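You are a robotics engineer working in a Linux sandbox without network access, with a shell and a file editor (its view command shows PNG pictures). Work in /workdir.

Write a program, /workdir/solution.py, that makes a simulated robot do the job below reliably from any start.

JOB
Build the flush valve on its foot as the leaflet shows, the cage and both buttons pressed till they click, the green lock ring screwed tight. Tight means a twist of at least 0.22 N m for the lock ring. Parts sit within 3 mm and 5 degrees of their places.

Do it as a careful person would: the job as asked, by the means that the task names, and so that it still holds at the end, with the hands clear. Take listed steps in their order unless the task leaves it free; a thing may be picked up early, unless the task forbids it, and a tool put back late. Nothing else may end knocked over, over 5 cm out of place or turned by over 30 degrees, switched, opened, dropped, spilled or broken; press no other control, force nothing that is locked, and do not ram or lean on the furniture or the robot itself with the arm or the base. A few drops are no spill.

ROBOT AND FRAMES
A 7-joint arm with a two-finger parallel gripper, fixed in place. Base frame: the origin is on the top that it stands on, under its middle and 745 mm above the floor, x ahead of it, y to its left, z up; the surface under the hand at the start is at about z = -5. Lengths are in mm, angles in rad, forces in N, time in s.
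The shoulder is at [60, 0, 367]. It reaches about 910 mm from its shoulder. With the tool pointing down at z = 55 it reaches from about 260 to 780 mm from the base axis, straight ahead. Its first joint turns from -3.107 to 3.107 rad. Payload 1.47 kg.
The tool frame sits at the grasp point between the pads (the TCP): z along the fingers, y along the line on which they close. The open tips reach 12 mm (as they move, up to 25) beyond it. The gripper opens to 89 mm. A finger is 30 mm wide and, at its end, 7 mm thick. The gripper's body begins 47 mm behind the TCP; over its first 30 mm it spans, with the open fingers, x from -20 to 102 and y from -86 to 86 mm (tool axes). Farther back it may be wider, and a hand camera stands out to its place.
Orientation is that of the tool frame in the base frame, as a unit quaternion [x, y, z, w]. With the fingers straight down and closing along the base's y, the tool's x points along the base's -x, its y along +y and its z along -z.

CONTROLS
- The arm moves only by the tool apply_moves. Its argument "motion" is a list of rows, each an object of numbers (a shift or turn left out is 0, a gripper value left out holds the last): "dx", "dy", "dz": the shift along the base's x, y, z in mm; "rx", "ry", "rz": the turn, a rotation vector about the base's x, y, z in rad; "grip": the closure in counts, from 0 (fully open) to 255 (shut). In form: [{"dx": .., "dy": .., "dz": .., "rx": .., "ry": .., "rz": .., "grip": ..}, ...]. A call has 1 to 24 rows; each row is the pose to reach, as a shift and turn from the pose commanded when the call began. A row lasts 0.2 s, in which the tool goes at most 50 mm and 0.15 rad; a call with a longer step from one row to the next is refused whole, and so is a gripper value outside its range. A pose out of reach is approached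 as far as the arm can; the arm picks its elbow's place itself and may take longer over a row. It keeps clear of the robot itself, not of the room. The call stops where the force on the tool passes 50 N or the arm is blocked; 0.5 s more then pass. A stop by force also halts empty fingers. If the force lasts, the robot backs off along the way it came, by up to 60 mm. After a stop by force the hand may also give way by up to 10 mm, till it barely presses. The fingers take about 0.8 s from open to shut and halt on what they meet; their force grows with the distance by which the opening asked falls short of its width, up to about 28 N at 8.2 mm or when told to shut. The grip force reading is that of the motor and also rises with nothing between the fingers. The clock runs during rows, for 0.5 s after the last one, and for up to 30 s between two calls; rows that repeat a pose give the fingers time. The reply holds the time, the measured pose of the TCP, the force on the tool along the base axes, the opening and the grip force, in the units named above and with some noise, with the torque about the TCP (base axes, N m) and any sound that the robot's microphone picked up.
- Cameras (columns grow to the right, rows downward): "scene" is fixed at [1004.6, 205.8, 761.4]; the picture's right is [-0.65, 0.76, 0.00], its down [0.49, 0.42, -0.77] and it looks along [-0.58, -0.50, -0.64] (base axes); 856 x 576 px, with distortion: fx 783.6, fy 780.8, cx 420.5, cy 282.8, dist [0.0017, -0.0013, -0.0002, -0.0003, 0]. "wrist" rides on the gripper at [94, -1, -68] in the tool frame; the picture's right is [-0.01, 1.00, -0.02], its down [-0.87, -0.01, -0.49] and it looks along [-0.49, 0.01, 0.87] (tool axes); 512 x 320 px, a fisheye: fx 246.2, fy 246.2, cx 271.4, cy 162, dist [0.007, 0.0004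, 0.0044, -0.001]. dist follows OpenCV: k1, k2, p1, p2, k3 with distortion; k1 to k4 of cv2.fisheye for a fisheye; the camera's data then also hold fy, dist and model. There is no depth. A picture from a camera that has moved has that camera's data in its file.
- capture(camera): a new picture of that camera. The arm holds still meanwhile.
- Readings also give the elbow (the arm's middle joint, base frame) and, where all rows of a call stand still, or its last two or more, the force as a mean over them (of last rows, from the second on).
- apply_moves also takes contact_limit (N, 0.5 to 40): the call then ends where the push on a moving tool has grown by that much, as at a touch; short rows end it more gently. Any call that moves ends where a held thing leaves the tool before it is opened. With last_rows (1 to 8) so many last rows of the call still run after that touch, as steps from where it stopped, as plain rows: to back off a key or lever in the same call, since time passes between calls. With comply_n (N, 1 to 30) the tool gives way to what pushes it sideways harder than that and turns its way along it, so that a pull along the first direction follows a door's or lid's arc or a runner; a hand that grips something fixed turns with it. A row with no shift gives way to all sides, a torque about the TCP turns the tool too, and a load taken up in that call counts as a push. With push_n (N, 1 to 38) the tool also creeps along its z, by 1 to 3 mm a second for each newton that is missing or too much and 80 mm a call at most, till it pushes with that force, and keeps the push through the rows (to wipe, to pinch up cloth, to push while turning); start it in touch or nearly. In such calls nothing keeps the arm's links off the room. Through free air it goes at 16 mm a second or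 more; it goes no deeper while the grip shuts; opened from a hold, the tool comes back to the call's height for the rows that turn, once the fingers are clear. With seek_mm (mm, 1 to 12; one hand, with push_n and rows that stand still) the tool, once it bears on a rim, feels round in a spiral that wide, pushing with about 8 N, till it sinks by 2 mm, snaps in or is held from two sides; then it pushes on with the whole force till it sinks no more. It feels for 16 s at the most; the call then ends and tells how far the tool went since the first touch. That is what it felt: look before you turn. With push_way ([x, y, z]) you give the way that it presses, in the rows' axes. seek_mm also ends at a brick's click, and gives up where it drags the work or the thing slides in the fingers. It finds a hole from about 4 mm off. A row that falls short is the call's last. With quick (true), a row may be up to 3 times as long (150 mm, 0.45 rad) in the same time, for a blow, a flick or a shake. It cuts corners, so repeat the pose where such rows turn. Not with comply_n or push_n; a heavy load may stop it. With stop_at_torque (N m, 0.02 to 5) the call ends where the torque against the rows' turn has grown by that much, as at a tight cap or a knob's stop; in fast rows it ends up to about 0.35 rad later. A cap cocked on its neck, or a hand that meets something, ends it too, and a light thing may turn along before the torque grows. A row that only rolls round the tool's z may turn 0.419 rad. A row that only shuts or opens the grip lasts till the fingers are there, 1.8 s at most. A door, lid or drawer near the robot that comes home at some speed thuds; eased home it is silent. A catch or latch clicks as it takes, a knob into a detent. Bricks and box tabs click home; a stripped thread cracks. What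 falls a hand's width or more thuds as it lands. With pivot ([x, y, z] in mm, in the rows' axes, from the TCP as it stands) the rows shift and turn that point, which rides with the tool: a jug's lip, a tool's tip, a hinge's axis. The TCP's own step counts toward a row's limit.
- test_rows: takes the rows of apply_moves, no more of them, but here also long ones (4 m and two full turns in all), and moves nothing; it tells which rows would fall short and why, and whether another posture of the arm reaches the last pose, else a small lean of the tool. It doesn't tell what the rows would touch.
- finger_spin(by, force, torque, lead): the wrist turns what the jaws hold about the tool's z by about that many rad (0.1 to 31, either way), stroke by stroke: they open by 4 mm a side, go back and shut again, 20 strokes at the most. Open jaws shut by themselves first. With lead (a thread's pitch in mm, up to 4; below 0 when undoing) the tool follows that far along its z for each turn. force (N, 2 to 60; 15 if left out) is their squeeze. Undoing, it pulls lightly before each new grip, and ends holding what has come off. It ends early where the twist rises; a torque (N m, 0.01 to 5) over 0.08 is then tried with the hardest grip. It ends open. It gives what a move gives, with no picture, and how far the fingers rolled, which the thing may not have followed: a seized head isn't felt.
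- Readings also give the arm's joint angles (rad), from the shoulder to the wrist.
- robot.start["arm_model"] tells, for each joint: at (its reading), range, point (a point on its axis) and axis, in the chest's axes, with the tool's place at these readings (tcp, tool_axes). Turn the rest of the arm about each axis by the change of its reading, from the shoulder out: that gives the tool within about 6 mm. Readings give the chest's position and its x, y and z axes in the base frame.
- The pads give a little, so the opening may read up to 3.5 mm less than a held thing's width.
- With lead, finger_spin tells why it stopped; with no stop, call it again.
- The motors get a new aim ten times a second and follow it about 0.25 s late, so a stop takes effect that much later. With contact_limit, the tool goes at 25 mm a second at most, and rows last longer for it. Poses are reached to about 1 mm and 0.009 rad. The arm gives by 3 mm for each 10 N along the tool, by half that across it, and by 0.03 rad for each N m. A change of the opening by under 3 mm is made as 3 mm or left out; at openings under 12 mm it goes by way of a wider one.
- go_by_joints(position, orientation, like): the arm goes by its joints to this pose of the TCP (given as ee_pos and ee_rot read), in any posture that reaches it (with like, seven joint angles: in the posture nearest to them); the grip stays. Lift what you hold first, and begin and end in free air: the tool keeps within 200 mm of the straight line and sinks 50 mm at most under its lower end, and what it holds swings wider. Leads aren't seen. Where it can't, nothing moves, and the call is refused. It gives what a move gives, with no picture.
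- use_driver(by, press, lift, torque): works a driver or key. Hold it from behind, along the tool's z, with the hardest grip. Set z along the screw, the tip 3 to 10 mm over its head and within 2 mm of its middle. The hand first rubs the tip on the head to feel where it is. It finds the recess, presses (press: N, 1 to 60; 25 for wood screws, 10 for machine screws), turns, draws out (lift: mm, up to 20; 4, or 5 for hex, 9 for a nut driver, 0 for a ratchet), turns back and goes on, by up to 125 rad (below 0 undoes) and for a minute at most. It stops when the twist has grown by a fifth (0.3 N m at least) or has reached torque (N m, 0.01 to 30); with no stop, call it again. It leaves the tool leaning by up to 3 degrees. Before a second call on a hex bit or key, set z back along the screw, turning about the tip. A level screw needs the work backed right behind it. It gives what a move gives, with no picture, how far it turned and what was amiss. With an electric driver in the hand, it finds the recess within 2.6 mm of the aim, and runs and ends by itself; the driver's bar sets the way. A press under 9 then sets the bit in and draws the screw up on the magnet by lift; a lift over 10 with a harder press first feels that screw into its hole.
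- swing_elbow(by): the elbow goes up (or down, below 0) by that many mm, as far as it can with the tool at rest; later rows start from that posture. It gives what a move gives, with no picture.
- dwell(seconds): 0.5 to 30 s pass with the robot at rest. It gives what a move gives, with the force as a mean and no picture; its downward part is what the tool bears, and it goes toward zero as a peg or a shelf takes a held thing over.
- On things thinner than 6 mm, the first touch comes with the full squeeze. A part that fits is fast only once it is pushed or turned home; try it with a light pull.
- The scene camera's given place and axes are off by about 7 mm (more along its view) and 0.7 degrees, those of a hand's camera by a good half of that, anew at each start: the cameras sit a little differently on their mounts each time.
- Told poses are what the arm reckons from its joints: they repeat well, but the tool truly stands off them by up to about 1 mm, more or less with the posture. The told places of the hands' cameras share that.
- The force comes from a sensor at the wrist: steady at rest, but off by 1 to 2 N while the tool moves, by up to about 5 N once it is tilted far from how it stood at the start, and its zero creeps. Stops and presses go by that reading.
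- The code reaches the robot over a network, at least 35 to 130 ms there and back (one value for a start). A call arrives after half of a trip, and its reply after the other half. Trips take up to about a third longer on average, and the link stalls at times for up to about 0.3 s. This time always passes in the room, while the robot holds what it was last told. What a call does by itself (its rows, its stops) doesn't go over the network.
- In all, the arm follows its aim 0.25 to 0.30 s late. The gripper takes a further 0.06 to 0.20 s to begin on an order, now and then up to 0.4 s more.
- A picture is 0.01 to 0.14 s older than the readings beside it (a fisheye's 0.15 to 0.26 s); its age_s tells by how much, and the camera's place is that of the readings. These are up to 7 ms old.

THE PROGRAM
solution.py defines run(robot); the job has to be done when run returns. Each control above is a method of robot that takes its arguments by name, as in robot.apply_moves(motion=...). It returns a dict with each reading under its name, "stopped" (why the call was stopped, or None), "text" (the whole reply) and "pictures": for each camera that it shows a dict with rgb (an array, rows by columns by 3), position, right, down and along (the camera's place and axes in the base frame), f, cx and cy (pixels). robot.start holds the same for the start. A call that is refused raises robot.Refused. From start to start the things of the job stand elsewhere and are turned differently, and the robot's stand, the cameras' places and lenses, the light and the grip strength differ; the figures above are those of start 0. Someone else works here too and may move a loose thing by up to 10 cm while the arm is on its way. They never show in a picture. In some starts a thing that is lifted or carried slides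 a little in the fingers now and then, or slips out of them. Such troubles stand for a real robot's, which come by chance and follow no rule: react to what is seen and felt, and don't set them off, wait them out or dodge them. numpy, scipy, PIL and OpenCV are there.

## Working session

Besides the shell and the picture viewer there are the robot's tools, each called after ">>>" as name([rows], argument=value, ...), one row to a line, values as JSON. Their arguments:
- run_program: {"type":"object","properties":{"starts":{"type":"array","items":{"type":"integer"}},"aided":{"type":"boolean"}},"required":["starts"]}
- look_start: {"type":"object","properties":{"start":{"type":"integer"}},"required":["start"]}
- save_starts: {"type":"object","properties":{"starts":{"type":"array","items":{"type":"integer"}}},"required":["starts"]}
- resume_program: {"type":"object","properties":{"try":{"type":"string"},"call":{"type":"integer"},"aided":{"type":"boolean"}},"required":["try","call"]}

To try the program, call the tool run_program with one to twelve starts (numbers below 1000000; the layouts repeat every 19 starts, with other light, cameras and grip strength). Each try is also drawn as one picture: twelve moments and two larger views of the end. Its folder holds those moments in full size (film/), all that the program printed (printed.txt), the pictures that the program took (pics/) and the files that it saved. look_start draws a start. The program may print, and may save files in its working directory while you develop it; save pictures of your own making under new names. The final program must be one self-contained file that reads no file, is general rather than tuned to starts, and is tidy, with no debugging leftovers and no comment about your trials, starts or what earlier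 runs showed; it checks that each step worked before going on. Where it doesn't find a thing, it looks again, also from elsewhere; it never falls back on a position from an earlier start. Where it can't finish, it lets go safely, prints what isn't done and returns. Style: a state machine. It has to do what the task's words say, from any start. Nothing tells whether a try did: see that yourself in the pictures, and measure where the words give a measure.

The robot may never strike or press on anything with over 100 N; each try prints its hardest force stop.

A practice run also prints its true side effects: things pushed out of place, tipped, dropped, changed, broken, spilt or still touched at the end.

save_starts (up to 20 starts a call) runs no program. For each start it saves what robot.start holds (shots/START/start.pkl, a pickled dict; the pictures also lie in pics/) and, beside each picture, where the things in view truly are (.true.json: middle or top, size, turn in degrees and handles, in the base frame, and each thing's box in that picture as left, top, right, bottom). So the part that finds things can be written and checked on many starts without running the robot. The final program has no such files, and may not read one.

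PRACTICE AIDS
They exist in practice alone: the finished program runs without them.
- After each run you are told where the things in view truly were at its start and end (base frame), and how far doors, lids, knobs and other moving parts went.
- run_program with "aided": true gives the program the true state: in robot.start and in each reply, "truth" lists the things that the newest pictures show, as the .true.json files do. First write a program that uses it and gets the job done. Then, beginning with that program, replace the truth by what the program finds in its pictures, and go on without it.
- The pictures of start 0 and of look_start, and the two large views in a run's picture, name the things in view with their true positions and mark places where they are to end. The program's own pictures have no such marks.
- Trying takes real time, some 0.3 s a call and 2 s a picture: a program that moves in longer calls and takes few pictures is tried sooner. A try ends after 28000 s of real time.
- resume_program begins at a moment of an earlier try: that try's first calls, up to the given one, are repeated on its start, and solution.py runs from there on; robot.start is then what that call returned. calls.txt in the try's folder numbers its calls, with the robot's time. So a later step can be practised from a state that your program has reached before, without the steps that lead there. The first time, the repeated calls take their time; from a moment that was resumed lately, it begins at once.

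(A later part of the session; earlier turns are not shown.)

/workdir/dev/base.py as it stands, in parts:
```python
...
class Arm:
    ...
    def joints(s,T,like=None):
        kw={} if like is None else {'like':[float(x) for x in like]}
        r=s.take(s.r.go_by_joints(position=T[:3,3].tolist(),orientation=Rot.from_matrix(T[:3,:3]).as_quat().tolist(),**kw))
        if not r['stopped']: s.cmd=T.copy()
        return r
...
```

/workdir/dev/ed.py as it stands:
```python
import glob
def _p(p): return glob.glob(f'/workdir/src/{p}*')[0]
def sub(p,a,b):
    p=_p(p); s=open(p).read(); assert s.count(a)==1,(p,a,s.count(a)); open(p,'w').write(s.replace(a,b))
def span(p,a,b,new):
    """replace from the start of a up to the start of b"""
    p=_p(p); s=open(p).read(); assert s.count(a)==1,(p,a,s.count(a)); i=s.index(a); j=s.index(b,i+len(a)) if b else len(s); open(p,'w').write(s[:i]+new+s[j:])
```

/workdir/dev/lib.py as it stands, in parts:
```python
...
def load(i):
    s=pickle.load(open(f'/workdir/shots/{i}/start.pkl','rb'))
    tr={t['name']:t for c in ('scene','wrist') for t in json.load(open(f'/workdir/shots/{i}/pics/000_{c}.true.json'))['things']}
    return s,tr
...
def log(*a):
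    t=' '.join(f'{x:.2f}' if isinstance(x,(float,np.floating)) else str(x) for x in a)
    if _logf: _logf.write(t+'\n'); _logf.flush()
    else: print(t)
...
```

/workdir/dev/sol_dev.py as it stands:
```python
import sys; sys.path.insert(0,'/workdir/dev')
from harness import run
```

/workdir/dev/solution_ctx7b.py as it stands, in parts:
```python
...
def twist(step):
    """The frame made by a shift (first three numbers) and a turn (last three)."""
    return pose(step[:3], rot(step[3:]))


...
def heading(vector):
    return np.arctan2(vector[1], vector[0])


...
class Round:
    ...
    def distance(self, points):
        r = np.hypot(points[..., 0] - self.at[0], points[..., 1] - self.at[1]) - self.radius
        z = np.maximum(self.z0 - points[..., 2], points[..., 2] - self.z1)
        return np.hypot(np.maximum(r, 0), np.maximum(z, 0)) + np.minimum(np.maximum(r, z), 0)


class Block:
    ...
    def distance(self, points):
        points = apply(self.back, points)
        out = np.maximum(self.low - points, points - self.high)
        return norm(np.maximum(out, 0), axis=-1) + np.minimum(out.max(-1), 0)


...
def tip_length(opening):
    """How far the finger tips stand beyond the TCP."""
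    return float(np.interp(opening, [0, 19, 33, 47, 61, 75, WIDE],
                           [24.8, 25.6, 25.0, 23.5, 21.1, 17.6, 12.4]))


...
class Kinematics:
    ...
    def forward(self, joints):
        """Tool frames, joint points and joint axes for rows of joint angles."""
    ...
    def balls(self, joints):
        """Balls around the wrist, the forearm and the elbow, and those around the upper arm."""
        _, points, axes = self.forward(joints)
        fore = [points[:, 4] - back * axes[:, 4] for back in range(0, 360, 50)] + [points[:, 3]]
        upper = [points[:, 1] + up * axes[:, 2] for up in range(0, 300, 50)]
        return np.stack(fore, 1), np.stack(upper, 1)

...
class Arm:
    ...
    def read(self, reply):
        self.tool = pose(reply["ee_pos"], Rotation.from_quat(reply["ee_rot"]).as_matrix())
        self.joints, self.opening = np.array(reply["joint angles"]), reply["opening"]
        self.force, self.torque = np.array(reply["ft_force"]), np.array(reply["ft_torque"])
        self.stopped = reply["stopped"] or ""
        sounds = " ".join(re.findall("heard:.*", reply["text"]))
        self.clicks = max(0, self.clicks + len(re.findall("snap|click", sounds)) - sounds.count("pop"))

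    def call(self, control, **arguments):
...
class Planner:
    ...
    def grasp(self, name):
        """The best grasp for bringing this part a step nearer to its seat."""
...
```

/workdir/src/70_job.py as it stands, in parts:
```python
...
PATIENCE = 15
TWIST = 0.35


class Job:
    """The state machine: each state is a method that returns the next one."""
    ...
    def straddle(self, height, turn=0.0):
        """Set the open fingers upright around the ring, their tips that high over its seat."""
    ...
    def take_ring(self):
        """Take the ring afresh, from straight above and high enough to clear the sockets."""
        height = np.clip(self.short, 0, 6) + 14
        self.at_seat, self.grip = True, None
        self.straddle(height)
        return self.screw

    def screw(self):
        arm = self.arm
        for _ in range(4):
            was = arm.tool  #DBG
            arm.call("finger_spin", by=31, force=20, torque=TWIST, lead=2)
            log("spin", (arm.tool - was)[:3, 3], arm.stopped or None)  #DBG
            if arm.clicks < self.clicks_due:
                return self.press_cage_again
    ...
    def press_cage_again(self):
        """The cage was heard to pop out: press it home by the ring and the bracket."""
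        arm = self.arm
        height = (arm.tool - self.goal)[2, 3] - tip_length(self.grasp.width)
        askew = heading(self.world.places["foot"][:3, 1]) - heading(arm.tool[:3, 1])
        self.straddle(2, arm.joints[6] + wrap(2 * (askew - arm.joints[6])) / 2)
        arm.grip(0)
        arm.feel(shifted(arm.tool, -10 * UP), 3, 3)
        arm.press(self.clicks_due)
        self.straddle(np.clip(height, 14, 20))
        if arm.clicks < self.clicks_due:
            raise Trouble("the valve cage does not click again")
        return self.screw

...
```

View /workdir/runs/073_start7706/film.png

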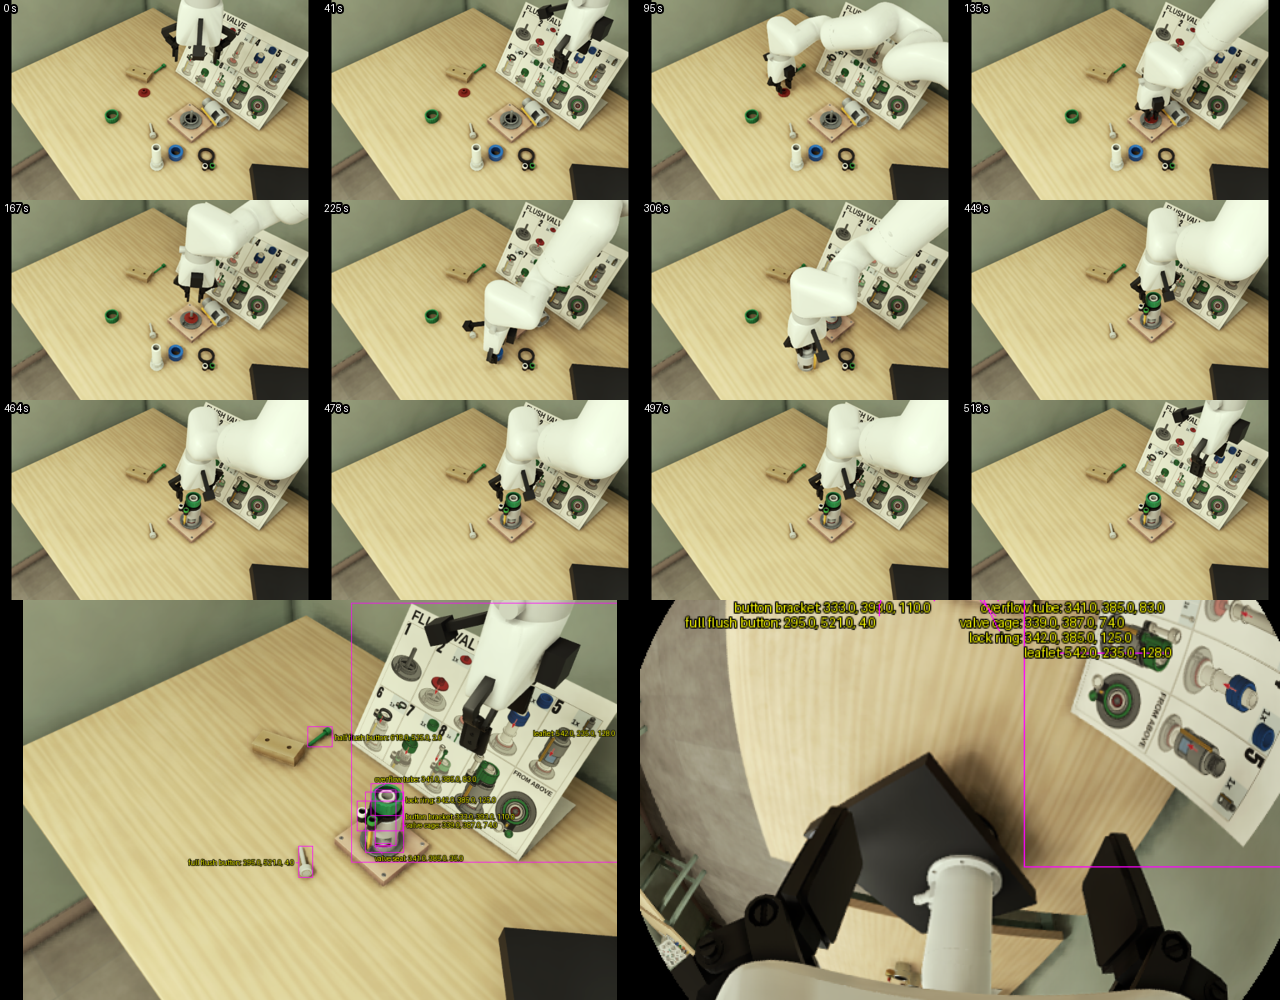

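```bash
cd /workdir && cat dev/harness.py | head -70; cat > dev/t_spin.py <<'E'
from lib import *
import re
for f in sorted(glob.glob('/workdir/runs/0[4-9]*/log.txt')):
    R=f.split('/')[-2]; t=open(f).read()
    for m in re.finditer(r"== screw \S+ \S+ call (\d+).*?\n(.*?)== (\w+) \S+ \S+ call (\d+)",t,re.S):
        try:
            a=pickle.load(open(f'/workdir/runs/{R}/snap/{m[1]}.pkl','rb'))['arm']; b=pickle.load(open(f'/workdir/runs/{R}/snap/{m[4]}.pkl','rb'))['arm']
        except Exception as e: continue
        print(R[:14].ljust(14),a['joints'][[0,2,4,6]],b['joints'][[0,2,4,6]],[(float(x),int(y)) for x,y in re.findall(r'rolled: (\S+) / strokes: (\d+)',m[2])])
E
./py t_spin.py
```

```text
"""dev harness: logging, saved views, snapshots for resume"""
import lib,pickle,os,re,time,traceback
from lib import *
class Tap:
    def __init__(s,r): s.r=r; s.start=r.start; s.Refused=r.Refused; s.n=0; s.truth={}
    def __getattr__(s,k):
        if k.startswith('__'): raise AttributeError(k)
        def f(**kw):
            r=getattr(s.r,k)(**kw); s.n+=1
            for t in r.get('truth') or []: s.truth[t['name']]=t
            if k not in('capture',):
                extra=[l for l in r['text'].split('\n') if not re.match(r'(clock|ee_pos|ee_rot|ft_force|ft_torque|opening|gripper_force|joint angles|elbow|chest|joints allow)',l)]
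                extra=' / '.join(extra).replace("the force on the tool changed by as much as was asked; the commanded pose now lies on the row's line, as far along as the tool got",'TOUCH')
                a={x:y for x,y in kw.items() if x not in('motion','position','orientation','like','push_way')}
                if 'motion' in kw: a['n']=len(kw['motion']); a.update({x:y for x,y in kw['motion'][-1].items() if x=='grip'})
                lib.log('   #',s.n,k[:5],a,r.get('clock'),r.get('ee_pos'),'F',r.get('ft_force'),'o',r.get('opening'),extra)
            return r
        return f
def run(robot,resume=None,hook=None):
    lib._logf=open('log.txt','w'); tap=Tap(robot); job=Job(tap); olog=lib.log; os.makedirs('snap',exist_ok=True); os.makedirs('views',exist_ok=True)
    def state(): return dict(job={k:(tuple(v) if k=='grasp' and v else v) for k,v in vars(job).items() if k not in('arm','world','planner','carry')},world={k:v for k,v in vars(job.world).items() if k!='overview'},mounts={k:m.error for k,m in job.arm.mounts.items()},failures=job.planner.failures,arm={k:v for k,v in vars(job.arm).items() if k not in('robot','kinematics','mounts')})
    def lg(*a):
        if a[0]=='==':
            pickle.dump(dict(state(),state=a[1]),open(f'snap/{tap.n}.pkl','wb')); a=(*a[:-1],'call',tap.n,'cpu',round(time.process_time()))
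        olog(*a)
    lib.log=lg
    oinit=View.__init__; cnt=[0]
    def vinit(s,picture,mount,hiders=()):
        oinit(s,picture,mount,hiders); pickle.dump(dict(state(),pic=picture,truth=dict(tap.truth)),open(f'views/{tap.n}.pkl','wb')); olog('   view',tap.n,'wrist' if s.fisheye else 'scene')
        if job.grip is not None and job.part in tap.truth:
            t=tap.truth[job.part]; T=job.arm.tool@job.grip; olog('truth in hand',(t['centre']-apply(T,SHAPES[job.part].middle)).round(1),'tilt',t['tilt'],round(np.degrees(np.arccos(T[2,2].clip(-1,1)))))
    View.__init__=vinit
    st=None
    if resume:
        d=pickle.load(open(resume,'rb')); d['job'].pop('find_foot',0); vars(job).update(d['job']); vars(job.world).update(d['world']); job.planner.failures=d['failures']
        if job.grasp: job.grasp=Grasp(*job.grasp)
        for k,e in d['mounts'].items(): job.arm.mounts[k].error=e
        tap.n=int(os.path.basename(resume)[:-4]); job.world.overview=job.arm.view('scene'); st=getattr(job,d['state'])
    try:
        if hook: hook(job,st)
        elif st: job.first=st; job.run()
        else: job.run()
    except Exception as e: olog(traceback.format_exc()); print("CRASH",repr(e)[:150])
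    finally: pickle.dump(state(),open('end.pkl','wb'))
def start_for_resume(robot,i):
    """robot.start after a resume may lack the arm model or readings"""
    s=dict(robot.dwell(seconds=.5)); s['arm_model']=pickle.load(open(f'/workdir/shots/{i%19}/start.pkl','rb'))['arm_model']; robot.start=s
046_start15    [-0.46 -0.26  0.08 -2.16] [-0.32 -0.4   0.15  0.09] [(18.867, 8)]
046_start17    [-0.5  -0.13 -0.04  0.96] [-0.5  -0.12 -0.02  1.28] [(17.628, 7), (1.222, 3)]
046_start18    [-0.02 -0.42 -0.07  0.48] [-0.18 -0.25 -0.04 -0.48] [(17.977, 7), (0.716, 2)]
046_start26    [ 0.05  0.07 -0.02  0.11] [ 0.7  -0.57  0.33  2.13] [(18.169, 8)]
046_start33    [ 0.37 -1.47 -0.5  -2.02] [-0.45 -0.59 -0.01 -0.05] [(18.989, 8)]
046_start35    [ 1.11 -0.99 -0.   -2.09] [ 0.26 -0.15  0.02  0.24] [(19.076, 8)]
049_start22    [ 1.34 -0.49 -0.1  -1.98] [0.57 0.31 0.04 0.27] [(18.658, 8)]
049_start23    [-0.5  -0.13  0.09 -1.77] [-0.28 -0.37  0.28  0.43] [(18.64, 8)]
049_start43    [ 0.38 -0.14 -0.02  0.43] [ 0.21  0.03 -0.   -0.54] [(17.977, 7), (0.716, 2)]
053_start117   [-1.05 -0.12  0.09 -0.46] [-0.63 -0.64  0.55  1.6 ] [(18.483, 8)]
053_start30    [-0.41 -0.19  0.09 -0.96] [-0.05 -0.55  0.3   1.25] [(18.832, 8)]
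053_start44    [-0.35  0.47  0.05  0.68] [-0.05  0.16  0.01  0.89] [(17.628, 7), (1.082, 3)]
053_start54    [ 0.12 -0.01 -0.   -1.83] [0.06 0.06 0.   0.45] [(18.902, 8)]
053_start60    [ 0.67  0.21  0.03 -1.8 ] [0.43 0.44 0.07 0.41] [(18.884, 8)]
053_start67    [-0.14 -0.08  0.01  0.4 ] [-0.13 -0.09 -0.01 -0.49] [(17.977, 7), (0.698, 2)]
053_start81    [-0.89  0.88 -0.69 -1.05] [ 0.04 -0.15  0.11  0.58] [(18.797, 8)]
055_start9     [-0.96  0.32  0.01  0.41] [-0.45 -0.19  0.01 -0.53] [(17.977, 7), (0.698, 2)]
056_start23    [-0.67  0.06 -0.05  0.68] [-0.56 -0.07  0.07 -0.37] [(18.326, 7), (0.524, 2)]
056_start60    [ 0.33  0.56  0.12 -1.87] [0.35 0.54 0.08 0.32] [(18.954, 8)]
060_start300   [ 1.1  -1.83 -0.93 -1.69] [ 1.12 -1.86 -0.92  0.59] [(18.815, 8)]
060_start301   [-1.8   0.99 -0.11 -2.13] [-0.64 -0.15  0.02  0.14] [(18.797, 8)]
060_start302   [-0.61  0.01  0.01  0.93] [-0.53 -0.08 -0.02  1.23] [(17.628, 7), (1.187, 3)]
060_start303   [-0.07 -0.36 -0.05  0.49] [-0.19 -0.24 -0.01 -0.47] [(17.977, 7), (0.698, 2)]
060_start304   [-0.47 -0.34  0.09  0.53] [-0.34 -0.45  0.13 -0.3 ] [(17.977, 7), (0.995, 3)]
060_start305   [-0.57 -0.21 -0.03 -1.87] [-0.48 -0.3  -0.04  0.46] [(18.902, 8)]
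060_start306   [-1.19  0.31 -0.12 -2.05] [-0.53 -0.34  0.14  0.16] [(18.989, 8)]
060_start307   [ 0.94 -0.08 -0.01 -1.77] [0.48 0.4  0.03 0.46] [(18.902, 8)]
060_start308   [-0.66  0.05 -0.03 -1.68] [-0.29 -0.36  0.26  0.58] [(18.972, 8)]
060_start310   [-0.75 -0.04 -0.    0.6 ] [-0.46 -0.33  0.02  0.79] [(17.802, 7), (1.082, 3)]
060_start312   [-0.13 -0.35  0.24 -1.22] [-0.   -0.49  0.35  1.08] [(18.745, 8)]
063_start309   [-0.96  0.53 -0.3  -1.61] [-0.16 -0.27  0.14  0.42] [(18.71, 8)]
063_start310   [-0.64 -0.15 -0.01  0.61] [-0.45 -0.35  0.    0.81] [(17.802, 7), (1.082, 3)]
063_start421   [-0.59 -0.38 -0.07 -1.98] [-0.56 -0.41 -0.03  0.24] [(18.64, 8)]
063_start461   [-0.98  0.54 -0.3  -1.62] [-0.16 -0.27  0.14  0.29] [(18.727, 8)]
064_start402   [-1.28  0.15 -0.13 -0.29] [-0.67 -0.59  0.51  1.6 ] [(18.483, 8)]
064_start405   [-1.06  0.26  0.01  0.6 ] [-0.51 -0.28 -0.01  0.85] [(17.802, 7), (1.082, 3)]
064_start409   [-0.09 -0.14 -0.    0.39] [-0.14 -0.08 -0.01 -0.54] [(17.977, 7), (0.698, 2)]
064_start423   [-0.88  0.89 -0.69 -1.04] [ 0.04 -0.16  0.13  0.66] [(18.797, 8)]
064_start453   [ 0.22 -0.21  0.07 -2.24] [ 0.14 -0.13  0.05  0.12] [(18.902, 8)]
064_start529   [-0.05  0.5  -0.24  2.1 ] [ 0.3   0.15 -0.05  1.06] [(16.406, 6), (2.409, 3)]
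064_start537   [ 0.34 -0.1  -0.01  0.42] [ 0.19  0.05  0.01 -0.56] [(17.977, 7), (0.698, 2)]
064_start548   [-0.72 -0.07 -0.   -2.21] [-0.45 -0.34  0.04  0.13] [(18.815, 8)]
072_start7706  [ 1.57 -0.64  0.38 -1.43] [0.89 0.04 0.   1.02] [(18.326, 7), (0.524, 2)]
072_start7706  [ 1.09 -0.16  0.1  -1.49] [ 1.09 -0.16  0.09 -1.37] [(0.017, 2)]
072_start7706  [ 1.05 -0.12  0.06 -1.46] [ 1.04 -0.11  0.05 -1.38] [(0.017, 2)]
073_start7706  [ 0.74  0.2  -0.09 -0.87] [ 2.1  -1.26  1.    3.02] [(4.224, 8)]
073_start7955  [-1.03  0.48  0.13  0.36] [-1.22  0.68  0.15  0.44] [(18.675, 7), (0.175, 2)]
```

```bash
cd /workdir && cat src/27_body.py
```

```text
# --------------------------------------------------------- the robot's body

WIDE = 88.9
EYE = np.array([94.0, 0.0, -68.0])
SHOULDER = np.array([60.0, 0.0, 367.0])


def tip_length(opening):
    """How far the finger tips stand beyond the TCP."""
    return float(np.interp(opening, [0, 19, 33, 47, 61, 75, WIDE],
                           [24.8, 25.6, 25.0, 23.5, 21.1, 17.6, 12.4]))


def hand_shape(opening):
    half, tip = opening / 2, tip_length(opening)
    fingers = [Block("black", x, y, z, spin(side)) for side in (0, np.pi) for x, y, z in (
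        ((-16, 16), (half, half + 7), (tip - 42, tip)),
        ((-10, 10), (half + 7, half + 15), (tip - 50, tip - 7)),
        ((-15, 15), (half / 2 + 4, half + 24), (-50, tip - 42)))]
    return Shape(*fingers)


@functools.lru_cache(None)
def hand_balls(opening):
    """Balls (x, y, z, radius in the tool frame) that stand for the fingers and for the rest."""
    half, tip = opening / 2, tip_length(opening)
    finger = [(x, half + 3.5, tip - z, 3.5) for x in (-12.5, -4, 4, 12.5) for z in (3.5, 13, 25, 38)]
    finger += [(x, half + 8, tip - z, 7) for x in (-3, 3) for z in (14, 28, 42)]
    finger += [(0, half + 16, tip - 56, 14), (0, half + 30, tip - 75, 18)]
    finger += [(0, y, -68, 21) for y in (10, 32)]
    rest = [(0, 22, -92, 38), (0, 14, -125, 44), (42, 10, -98, 28), (0, 0, -165, 46),
            (0, 0, -205, 48), (0, 0, -250, 55)]
    finger, rest = (np.r_[balls, np.multiply(balls, (1, -1, 1, 1))] for balls in (finger, rest))
    return finger, np.r_[rest * (-1, 1, 1, 1), [(94, 0, -82, 31), (62, 0, -108, 22)]]


def rod(start, end, radius):
    frame = pose(start, turn_onto(UP, unit(end - start + 1e-3)))
    return Shape(Round("white", radius, -0.8 * radius, norm(end - start) + 0.8 * radius)), frame


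class Kinematics:
    def __init__(self, start):
        model = start["arm_model"]
        chest = np.array(start["chest position"], float)
        self.rest = np.array(model["at"])
        self.low, self.high = np.array(model["range"]).T
        self.points, self.axes = chest + model["point"], unit(model["axis"])
        self.tool = pose(chest + model["tcp"], np.array(model["tool_axes"]).T)
        self.skew = [np.cross(np.eye(3), axis) for axis in self.axes]

    def forward(self, joints):
        """Tool frames, joint points and joint axes for rows of joint angles."""
        joints = np.atleast_2d(joints)
        frames = np.tile(np.eye(4), (len(joints), 1, 1))
        turn, shift, points, axes = frames[:, :3, :3], frames[:, :3, 3], [], []
        for j, skew in enumerate(self.skew):
            points.append(turn @ self.points[j] + shift)
            axes.append(turn @ self.axes[j])
            angle = (joints[:, j] - self.rest[j])[:, None, None]
            turn = turn @ (np.eye(3) + np.sin(angle) * skew + (1 - np.cos(angle)) * (skew @ skew))
            shift = points[-1] - turn @ self.points[j]
        frames[:, :3, :3], frames[:, :3, 3] = turn, shift
        return frames @ self.tool, np.stack(points, 1), np.stack(axes, 1)

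    def inverse(self, frames, seed=None):
        """Joint angles for these tool frames, and whether each is reached."""
        frames = np.reshape(frames, (-1, 4, 4))
        joints = np.zeros((len(frames), 7)) + ([0, 0.2, 0, 1.9, 0, 1.1, 0] if seed is None else seed)
        if seed is None:
            joints[:, 0] = heading((frames[:, :3, 3] - 200 * frames[:, :3, 2] - SHOULDER).T)
            local = self.forward(joints)[0][:, :3, :2].transpose(0, 2, 1) @ frames[:, :3, :2]
            joints[:, 6] = np.arctan2(local[:, 1, 0] - local[:, 0, 1], local[:, 0, 0] + local[:, 1, 1])
        ease = np.array([1, 1, 0.3, 1, 1, 1, 1])
        busy = np.ones(len(frames), bool)
        for _ in range(40):
            tools, points, axes = self.forward(joints[busy])
            miss = np.c_[(frames[busy, :3, 3] - tools[:, :3, 3]) / 300,
                         rotvec(frames[busy, :3, :3] @ tools[:, :3, :3].transpose(0, 2, 1))]
            slopes = np.dstack([np.cross(axes, tools[:, None, :3, 3] - points) / 300, axes])
            slopes *= ease[:, None]
            damped = slopes.transpose(0, 2, 1) @ slopes + 1e-3 * np.eye(6)
            step = ease * (slopes @ np.linalg.solve(damped, miss[..., None]))[..., 0]
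            joints[busy] += step / np.maximum(1, abs(step).max(1, keepdims=True) / 0.4)
            joints[:, 6] = wrap(joints[:, 6])
            joints[:, :6] = joints[:, :6].clip(self.low[:6], self.high[:6])
            busy[busy] = norm(miss, axis=1) > 5e-4
            if not busy.any():
                break
        return joints, ~busy

    @staticmethod
    def strain(joints):
        """How awkward each posture is: near a joint's end, folded up or stretched out."""
        return (8 * ramp(abs(joints[:, 6]), 2.3, 2.95) ** 3 + 99 * (abs(joints[:, 6]) > 2.92)
                + 3 * ramp(-joints[:, 3], -0.85, -0.45) ** 2 + 8 * ramp(joints[:, 3], 2.8, 3.15) ** 2
                + 3 * ramp(abs(joints[:, 4]), 0.9, 2.6) ** 2 + 3 * ramp(joints[:, 5], 2.0, 2.9) ** 2)

    def balls(self, joints):
        """Balls around the wrist, the forearm and the elbow, and those around the upper arm."""
        _, points, axes = self.forward(joints)
        fore = [points[:, 4] - back * axes[:, 4] for back in range(0, 360, 50)] + [points[:, 3]]
        upper = [points[:, 1] + up * axes[:, 2] for up in range(0, 300, 50)]
        return np.stack(fore, 1), np.stack(upper, 1)

    def silhouette(self, joints):
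        """Generous stand-ins for the arm, to blank it out of the scene picture."""
        (tool,), (p,), (a,) = self.forward(joints)
        hand = Shape(Block("white", (-62, 42), (-60, 60), (-160, -40)),
                     Block("black", (-24, 24), (-95, 95), (-90, 32)),
                     Block("black", (30, 120), (-22, 22), (-130, -55)))
        return [rod(p[1], p[2], 85), rod(p[1] - 45 * a[1], p[1] + 60 * a[1], 75),
                rod(p[3] - 60 * a[3], p[3] + 60 * a[3], 70), rod(p[4] - 300 * a[4], p[4], 70),
                rod(p[5], p[6] - 105 * a[6], 65), rod(p[6] - 105 * a[6], p[6], 52), (hand, tool)]
```

```bash
cd /workdir && cat rs; cat > dev/t_j3.py <<'E'
import lib
from lib import *
import re
K=Kinematics(load(0)[0]); print(K.low,K.high)
for n in (207,209,210,214): 
    a=pickle.load(open(f'/workdir/runs/073_start7706/snap/{n}.pkl','rb'))['arm']; print(n,a['joints'],heading(a['tool'][:3,0]),K.forward(a['joints'])[1][0,3])
for f in sorted(glob.glob('/workdir/runs/0[6-9]*/log.txt')):
    R=f.split('/')[-2]; rows=[]
    for g in glob.glob(f'/workdir/runs/{R}/snap/*.pkl'):
        d=pickle.load(open(g,'rb')); q=d['arm']['joints']; P=d['world']['places']
        if 'leaflet' not in P or not d['job']['calibrated']: continue
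        fore,up=K.balls(q[None]); B=np.r_[fore[0],up[0]]
        rows.append((q[2],K.forward(q)[1][0,3,2],SHAPES['leaflet'].distance(P['leaflet'],B).min()-62,WALL.distance(P['leaflet'],B).min()-62))
    rows=np.array(rows); print(R.ljust(14),'J3',rows[:,0].min().round(2),rows[:,0].max().round(2),'elbow z min',rows[:,1].min().round(),'leaflet',rows[:,2].min().round(),'wall',rows[:,3].min().round())
E
./py t_j3.py; ls runs/073_start7706/film
```

```text
#!/bin/bash
# rs RUN N : write a solution.py that resumes from that snapshot
cat > /workdir/solution.py <<F
import sys; sys.path.insert(0,'/workdir/dev')
import harness
def run(robot): harness.run(robot,'$(ls -d /workdir/runs/$1 | tail -1)/snap/$2.pkl')
F
[-3.05 -2.02 -3.05 -0.05 -3.05 -1.66 -3.05] [3.05 2.06 3.05 3.16 3.05 3.11 3.05]
207 [ 0.6   0.29  0.3   2.31  0.18  0.46 -1.14] 1.8673781030494006 [159.49  87.2  633.66]
209 [ 0.74  0.31  0.2   2.21 -0.09  0.62 -0.87] 1.8661904395319444 [155.   100.99 630.42]
210 [ 2.1   0.83 -1.26  2.14  1.    0.98  3.02] -2.759350761662416 [-12.38 220.52 553.46]
214 [ 2.1   0.83 -1.26  2.14  1.    0.98  3.02] -2.759350761662416 [-12.38 220.52 553.46]
060_start300   J3 -2.19 0.09 elbow z min 364.0 leaflet 119.0 wall 154.0
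060_start301   J3 -0.63 1.18 elbow z min 433.0 leaflet 138.0 wall 203.0
060_start302   J3 -0.97 0.21 elbow z min 493.0 leaflet 207.0 wall 264.0
060_start303   J3 -2.07 0.43 elbow z min 475.0 leaflet 243.0 wall 309.0
060_start304   J3 -0.85 0.09 elbow z min 471.0 leaflet 210.0 wall 235.0
060_start305   J3 -0.56 0.41 elbow z min 475.0 leaflet 186.0 wall 240.0
060_start306   J3 -0.53 0.59 elbow z min 435.0 leaflet 242.0 wall 283.0
060_start307   J3 -0.82 0.43 elbow z min 483.0 leaflet 133.0 wall 178.0
060_start308   J3 -0.4 0.18 elbow z min 445.0 leaflet 228.0 wall 288.0
060_start309   J3 -0.54 0.94 elbow z min 359.0 leaflet 121.0 wall 67.0
060_start310   J3 -0.83 0.19 elbow z min 484.0 leaflet 79.0 wall 143.0
060_start312   J3 -0.68 1.07 elbow z min 336.0 leaflet 91.0 wall 41.0
063_start309   J3 -0.51 0.92 elbow z min 430.0 leaflet 78.0 wall 97.0
063_start310   J3 -0.86 0.62 elbow z min 489.0 leaflet 93.0 wall 145.0
063_start421   J3 -0.69 0.45 elbow z min 444.0 leaflet 111.0 wall 184.0
063_start461   J3 -0.53 0.88 elbow z min 426.0 leaflet 79.0 wall 102.0
064_start402   J3 -0.65 0.63 elbow z min 411.0 leaflet 177.0 wall 205.0
064_start405   J3 -0.77 0.56 elbow z min 414.0 leaflet 217.0 wall 270.0
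064_start409   J3 -0.73 0.55 elbow z min 471.0 leaflet 120.0 wall 202.0
064_start423   J3 -0.35 0.97 elbow z min 437.0 leaflet 138.0 wall 82.0
064_start453   J3 -0.32 0.36 elbow z min 404.0 leaflet 128.0 wall 197.0
064_start529   J3 0.05 0.74 elbow z min 436.0 leaflet 113.0 wall 108.0
064_start537   J3 -0.6 0.38 elbow z min 464.0 leaflet 94.0 wall 141.0
064_start548   J3 -0.59 0.93 elbow z min 439.0 leaflet 103.0 wall 168.0
072_start7706  J3 -1.28 0.77 elbow z min 376.0 leaflet 111.0 wall 145.0
073_start7706  J3 -1.28 0.39 elbow z min 378.0 leaflet 118.0 wall 167.0
073_start7955  J3 -0.57 0.68 elbow z min 466.0 leaflet 92.0 wall 55.0
00_0s.png
01_41s.png
02_95s.png
03_135s.png
04_167s.png
05_225s.png
06_306s.png
07_449s.png
08_464s.png
09_478s.png
10_497s.png
11_518s.png
```

```bash
cd /workdir && grep -n -A4 "^PEDESTAL" src/25_parts.py; cat > solution.py <<'E'
import numpy as np
def run(robot):
    r=robot.dwell(seconds=.5); print(r['joint angles'])
    for i in range(6):
        r=robot.finger_spin(by=2.0,force=20,torque=.35,lead=2)
        print(r['clock'],r['joint angles'],r['ee_pos'],[l for l in r['text'].split('\n') if 'roll' in l or 'stro' in l])
E
```

```text
42:PEDESTAL = Shape(
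43-    Block("black", (-140, 141), (-131, 221), (74, 100)), Round("grey", 117, -10, 74),
44-    Round("white", 64, 100, 430, at=(60, 0)), Round("black", 40, 100, 1200, at=(-100, 170)))
45-
46-
```

>>> resume_program(try="073_start7706", call=209)

```text
start 7706: the program ran to its end; ended at 498 s after 7 calls; force stops 0; side effects: none; picture: runs/074_start7706/film.png
truly, at the start (base frame, mm): valve seal middle [477.0, 572.0, 3.0], turned 144.0 degrees; overflow tube middle [167.0, 488.0, 48.0], turned -102.0 degrees; float middle [207.0, 431.0, 10.0], turned 42.0 degrees; button bracket middle [200.0, 329.0, 6.0], turned -83.0 degrees; valve cage middle [382.0, 304.0, 24.0], turned 124.0 degrees; lock ring middle [340.0, 671.0, 8.0], turned 52.0 degrees; full flush button middle [295.0, 521.0, 4.0], turned 73.0 degrees; half flush button middle [618.0, 525.0, 2.0], turned 71.0 degrees; leaflet middle [542.0, 235.0, 128.0], turned -132.0 degrees
truly, at the end (base frame, mm): valve seal middle [341.0, 385.0, 35.0], turned 147.0 degrees; overflow tube middle [341.0, 385.0, 83.0], turned -100.0 degrees; button bracket middle [333.0, 393.0, 110.0], turned -131.0 degrees; valve cage middle [339.0, 387.0, 74.0], turned -133.0 degrees; lock ring middle [342.0, 385.0, 123.0], turned 83.0 degrees; full flush button middle [295.0, 521.0, 4.0], turned 73.0 degrees; half flush button middle [618.0, 525.0, 2.0], turned 71.0 degrees; leaflet middle [542.0, 235.0, 128.0], turned -132.0 degrees; button stand middle [571.0, 605.0, 9.0], turned -111.0 degrees
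[0.742, 0.307, 0.195, 2.215, -0.089, 0.623, -0.867]
406.1 [0.902, 0.302, 0.035, 2.217, -0.017, 0.618, 1.089] [342.6, 384.6, 151.4] ['fingers rolled: 2.007', 'strokes: 2']
414.4 [1.14, 0.307, -0.199, 2.22, 0.105, 0.616, 2.998] [341.1, 384.4, 150.8] ['fingers rolled: 2.007', 'strokes: 2']
436.3 [1.11, 0.307, -0.168, 2.22, 0.075, 0.613, 2.916] [341.7, 384.9, 150.9] ['fingers rolled: 2.007', 'strokes: 2']
460.2 [0.909, 0.3, 0.031, 2.229, -0.031, 0.599, 1.831] [341.8, 384.5, 149.8] ['fingers rolled: 2.007', 'strokes: 3']
475.6 [1.051, 0.302, -0.108, 2.231, 0.035, 0.595, 2.733] [341.5, 384.5, 149.7] ['fingers rolled: 2.007', 'strokes: 2']
497.7 [1.021, 0.304, -0.079, 2.225, 0.023, 0.602, 2.63] [341.6, 384.5, 149.5] ['fingers rolled: 2.007', 'strokes: 2']
```

```bash
cd /workdir; cat > solution.py <<'E'
import numpy as np
def show(r): print(r['clock'],r['joint angles'],r['ee_pos'],r['opening'],r['stopped'],[l for l in r['text'].split('\n') if 'roll' in l or 'stro' in l or 'elbow' in l])
def run(robot):
    r=robot.dwell(seconds=.5); show(r)
    r=robot.apply_moves(motion=[{'grip':85}])
    for i in range(2):
        try: r=robot.swing_elbow(by=200); show(r)
        except robot.Refused as e: print(e)
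    for i in range(6):
        back=r['joint angles'][6]+2.0; n=int(abs(back)/.4)+1
        r=robot.apply_moves(motion=[{'rz':back*min(1,(k+1)/n)} for k in range(n+1)]); show(r)
        r=robot.finger_spin(by=4.0,force=20,torque=.35,lead=2); show(r)
        if r['stopped']: break
E
```

```text
(no output)
```

>>> resume_program(try="073_start7706", call=210)

```text
start 7706: the program ran to its end; ended at 501 s after 12 calls; force stops 0; side effects: none; picture: runs/075_start7706/film.png
truly, at the start (base frame, mm): valve seal middle [477.0, 572.0, 3.0], turned 144.0 degrees; overflow tube middle [167.0, 488.0, 48.0], turned -102.0 degrees; float middle [207.0, 431.0, 10.0], turned 42.0 degrees; button bracket middle [200.0, 329.0, 6.0], turned -83.0 degrees; valve cage middle [382.0, 304.0, 24.0], turned 124.0 degrees; lock ring middle [340.0, 671.0, 8.0], turned 52.0 degrees; full flush button middle [295.0, 521.0, 4.0], turned 73.0 degrees; half flush button middle [618.0, 525.0, 2.0], turned 71.0 degrees; leaflet middle [542.0, 235.0, 128.0], turned -132.0 degrees
truly, at the end (base frame, mm): valve seal middle [341.0, 385.0, 35.0], turned 147.0 degrees; overflow tube middle [341.0, 385.0, 83.0], turned -100.0 degrees; button bracket middle [333.0, 393.0, 110.0], turned -133.0 degrees; valve cage middle [339.0, 387.0, 74.0], turned -133.0 degrees; lock ring middle [342.0, 385.0, 121.0], turned 42.0 degrees; full flush button middle [295.0, 521.0, 4.0], turned 73.0 degrees; half flush button middle [618.0, 525.0, 2.0], turned 71.0 degrees; leaflet middle [542.0, 235.0, 128.0], turned -132.0 degrees; button stand middle [571.0, 605.0, 9.0], turned -111.0 degrees
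440.6 [2.105, 0.827, -1.258, 2.14, 1.004, 0.983, 3.023] [341.0, 384.6, 151.5] 49.3 None ['elbow: [-12.1, 219.9, 553.9]']
442.8 [2.091, 0.792, -1.234, 2.143, 0.97, 0.955, 3.042] [341.0, 384.5, 151.5] 59.1 None ['elbow: [-7.0, 215.8, 561.1]']
443.7 [2.091, 0.792, -1.234, 2.143, 0.97, 0.955, 3.042] [341.0, 384.6, 151.5] 59.1 None ['elbow: [-7.0, 215.9, 560.1]']
447.2 [1.333, 0.325, -0.391, 2.218, 0.202, 0.627, -1.492] [340.8, 384.4, 151.3] 59.1 None ['elbow: [112.2, 131.0, 628.9]']
456.4 [1.478, 0.358, -0.543, 2.206, 0.314, 0.648, 2.428] [341.4, 384.8, 150.1] 73.5 None ['elbow: [100.0, 142.1, 625.9]', 'fingers rolled: 3.997', 'strokes: 2']
459.6 [0.737, 0.312, 0.202, 2.215, -0.106, 0.623, -1.695] [341.1, 384.7, 149.9] 73.5 None ['elbow: [156.0, 100.8, 630.0]']
468.8 [1.117, 0.314, -0.178, 2.215, 0.094, 0.62, 2.157] [341.6, 384.6, 149.2] 73.1 None ['elbow: [130.2, 121.0, 629.8]', 'fingers rolled: 3.997', 'strokes: 2']
471.8 [0.415, 0.36, 0.525, 2.204, -0.302, 0.648, -1.716] [341.6, 384.4, 149.1] 73.1 None ['elbow: [182.9, 82.9, 625.0]']
481.3 [0.96, 0.312, -0.021, 2.215, 0.007, 0.613, 2.068] [341.6, 385.0, 147.7] 73.8 None ['elbow: [141.0, 114.2, 630.0]', 'fingers rolled: 3.997', 'strokes: 2']
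484.3 [0.272, 0.396, 0.668, 2.206, -0.401, 0.653, -1.709] [341.6, 384.6, 147.3] 73.8 None ['elbow: [197.0, 72.0, 620.9]']
500.5 [0.567, 0.335, 0.37, 2.215, -0.209, 0.62, -0.091] [341.7, 384.9, 147.2] 72.8 the twist at the wrist rose to the torque asked for ['elbow: [170.0, 93.2, 627.9]', 'fingers rolled: 2.723', 'strokes: 3']
```

```bash
cd /workdir && grep -n -A2 '"lock ring": Shape' src/25_parts.py; grep -n -A5 '"button bracket": Shape' src/25_parts.py; cat runs/071_start7955/printed.txt; grep -h "^spin" runs/06*/log.txt | awk '{print $4}' | tr '\n' ' '
```

```text
28:    "lock ring": Shape(Round("green", 24.5, 0.3, 23.5, 19.6)),
29-    "full flush button": Shape(Round("white", 4, 0.3, 52.2), Round("white", 10.9, 52.2, 63)),
30-    "half flush button": Shape(Round("green", 4, 0.3, 52.2), Round("green", 7.8, 52.2, 63.2)),
23:    "button bracket": Shape(
24-        Round("black", 27, 0, 8, 19.7), Block("black", (23, 48), (-15, 15), (0, 7.9)),
25-        *[Round("black", 8.1, 0, 12.5, at=at) for at in SOCKETS.values()],
26-        Round("white", 8.2, 12.5, 20, 5.8, SOCKETS["full flush button"]),
27-        Round("green", 8.2, 12.5, 20, 5.8, SOCKETS["half flush button"])),
28-    "lock ring": Shape(Round("green", 24.5, 0.3, 23.5, 19.6)),
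carry: no clear way
carry: no clear way
carry: no clear way
The flush valve is built.
-0.3 -0.5 -1.2 0.1] -0.5 -0.2 -4.5] -0.4 -0.2 -5.2] 0.5 -0.4 -6.2] 0.1 -3. -5.6] -0.8 0. -5.7] -5.6] -0.1 -5.3] -0.3 0.7 -0.4] -5.3] -1.1 1.5 0. -0.2 0.2 -0.8 
```

View /workdir/runs/071_start7955/film.png

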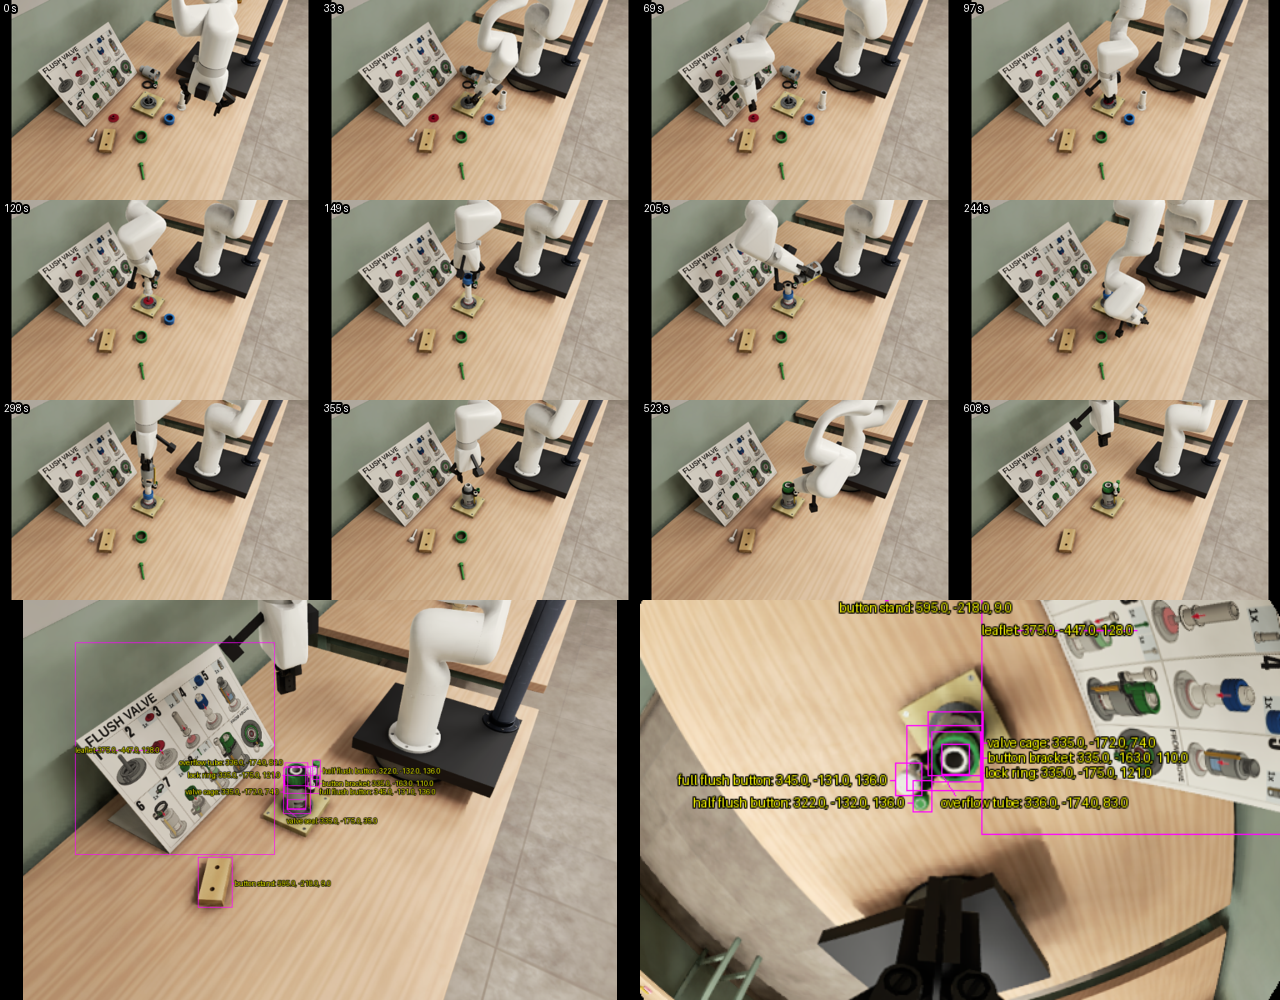

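```bash
cd /workdir && cat > dev/e.py <<'E'
from ed import *
sub('70','''TWIST = 0.35
''','''TWIST = 0.35
RING_HOLD = 15.5    # finger tips this high over the ring's seat pass over the buttons' sockets
STROKE = 3.6        # a longer turn of the wrist makes the elbow swing out
''')
sub('70','''        """Take the ring afresh, from straight above and high enough to clear the sockets."""
        height = np.clip(self.short, 0, 6) + 14
        self.at_seat, self.grip = True, None
        self.straddle(height)
        return self.screw

    def screw(self):
        arm = self.arm
        for _ in range(4):
            was = arm.tool  #DBG
            arm.call("finger_spin", by=31, force=20, torque=TWIST, lead=2)
            log("spin", (arm.tool - was)[:3, 3], arm.stopped or None)  #DBG
''','''        """Leave the ring on its thread, to take it afresh from straight above."""
        self.at_seat, self.grip = True, None
        self.straddle(RING_HOLD)
        return self.screw

    def screw(self):
        """Turn the ring, stroke by stroke, until it bears the twist."""
        arm = self.arm
        for _ in range(12):
            self.straddle(RING_HOLD, arm.joints[6] + STROKE / 2)
            was = arm.tool  #DBG
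            arm.call("finger_spin", by=STROKE, force=20, torque=TWIST, lead=2)
            log("spin", (arm.tool - was)[:3, 3], arm.stopped or None)  #DBG
            log("   joints", arm.joints)  #DBG
''')
sub('70','''        height = (arm.tool - self.goal)[2, 3] - tip_length(self.grasp.width)
        askew''','''        askew''')
sub('70','''        self.straddle(np.clip(height, 14, 20))
''','''        self.straddle(RING_HOLD)
''')
E
./py e.py; cp dev/sol_dev.py solution.py
```

```text
(no output)
```

>>> run_program(starts=[7706,307,8101], aided=true)

```text
start 7706: the program ran to its end; ended at 605 s after 295 calls; force stops 0; side effects: none; picture: runs/076_start7706/film.png
truly, at the start (base frame, mm): valve seal middle [477.0, 572.0, 3.0], turned 144.0 degrees; overflow tube middle [167.0, 488.0, 48.0], turned -102.0 degrees; float middle [207.0, 431.0, 10.0], turned 42.0 degrees; button bracket middle [200.0, 329.0, 6.0], turned -83.0 degrees; valve cage middle [382.0, 304.0, 24.0], turned 124.0 degrees; lock ring middle [340.0, 671.0, 8.0], turned 52.0 degrees; full flush button middle [295.0, 521.0, 4.0], turned 73.0 degrees; half flush button middle [618.0, 525.0, 2.0], turned 71.0 degrees; leaflet middle [542.0, 235.0, 128.0], turned -132.0 degrees
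truly, at the end (base frame, mm): valve seal middle [342.0, 385.0, 35.0], turned 147.0 degrees; overflow tube middle [342.0, 385.0, 83.0], turned -99.0 degrees; button bracket middle [333.0, 393.0, 110.0], turned -132.0 degrees; valve cage middle [339.0, 387.0, 74.0], turned -133.0 degrees; lock ring middle [342.0, 385.0, 121.0], turned 45.0 degrees; full flush button middle [317.0, 423.0, 136.0], turned 45.0 degrees; half flush button middle [302.0, 406.0, 136.0], turned 119.0 degrees; leaflet middle [542.0, 235.0, 128.0], turned -132.0 degrees
pick: the valve seal is squeezed out of round from this side
The flush valve is built.

start 307: the program ran to its end; ended at 873 s after 417 calls; force stops 0; side effects: fv full on the floor; picture: runs/076_start307/film.png
truly, at the start (base frame, mm): valve seal middle [506.0, 504.0, 6.0], turned 145.0 degrees; overflow tube middle [110.0, 311.0, 51.0], turned 65.0 degrees; float middle [294.0, 387.0, 12.0], turned -148.0 degrees; button bracket middle [408.0, 329.0, 8.0], turned -134.0 degrees; valve cage middle [213.0, 108.0, 25.0], turned 8.0 degrees; lock ring middle [403.0, 154.0, 10.0], turned 51.0 degrees; full flush button middle [66.0, 447.0, 6.0], turned 35.0 degrees; half flush button middle [189.0, 414.0, 4.0], turned -74.0 degrees; leaflet middle [570.0, 221.0, 131.0], turned -92.0 degrees
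truly, at the end (base frame, mm): valve seal middle [276.0, 254.0, 38.0], turned 152.0 degrees; overflow tube middle [276.0, 254.0, 86.0], turned 66.0 degrees; button bracket middle [264.0, 254.0, 112.0], turned -87.0 degrees; valve cage middle [273.0, 254.0, 76.0], turned -88.0 degrees; lock ring middle [276.0, 254.0, 123.0], turned -12.0 degrees; half flush button middle [233.0, 241.0, 138.0], turned 142.0 degrees; leaflet middle [570.0, 221.0, 131.0], turned -92.0 degrees
pick: the part slipped out of the fingers
carry: the part slipped out of the fingers
pick: the part slipped out of the fingers
carry: the part slipped out of the fingers
locate: the full flush button is nowhere to be seen
locate: the full flush button is nowhere to be seen
locate: the full flush button is nowhere to be seen
locate: the full flush button is nowhere to be seen
Not done: full flush button

start 8101: the program ran to its end; ended at 597 s after 297 calls; force stops 0; side effects: none; picture: runs/076_start8101/film.png
truly, at the start (base frame, mm): valve seal middle [545.0, 228.0, 3.0], turned -79.0 degrees; overflow tube middle [692.0, 106.0, 48.0], turned 36.0 degrees; float middle [616.0, 293.0, 9.0], turned 37.0 degrees; button bracket middle [468.0, -50.0, 5.0], turned -146.0 degrees; valve cage middle [425.0, 145.0, 22.0], turned 137.0 degrees; lock ring middle [268.0, -53.0, 7.0], turned -108.0 degrees; full flush button middle [599.0, 128.0, 3.0], turned 161.0 degrees; half flush button middle [735.0, 275.0, 2.0], turned -27.0 degrees; leaflet middle [805.0, -56.0, 128.0], turned -126.0 degrees
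truly, at the end (base frame, mm): valve seal middle [529.0, 58.0, 35.0], turned -76.0 degrees; overflow tube middle [530.0, 58.0, 83.0], turned 46.0 degrees; button bracket middle [521.0, 66.0, 110.0], turned -133.0 degrees; valve cage middle [527.0, 60.0, 74.0], turned -133.0 degrees; lock ring middle [530.0, 58.0, 121.0], turned -111.0 degrees; full flush button middle [506.0, 96.0, 136.0], turned 51.0 degrees; half flush button middle [490.0, 80.0, 136.0], turned -17.0 degrees
pick: the part slipped out of the fingers
The flush valve is built.
```

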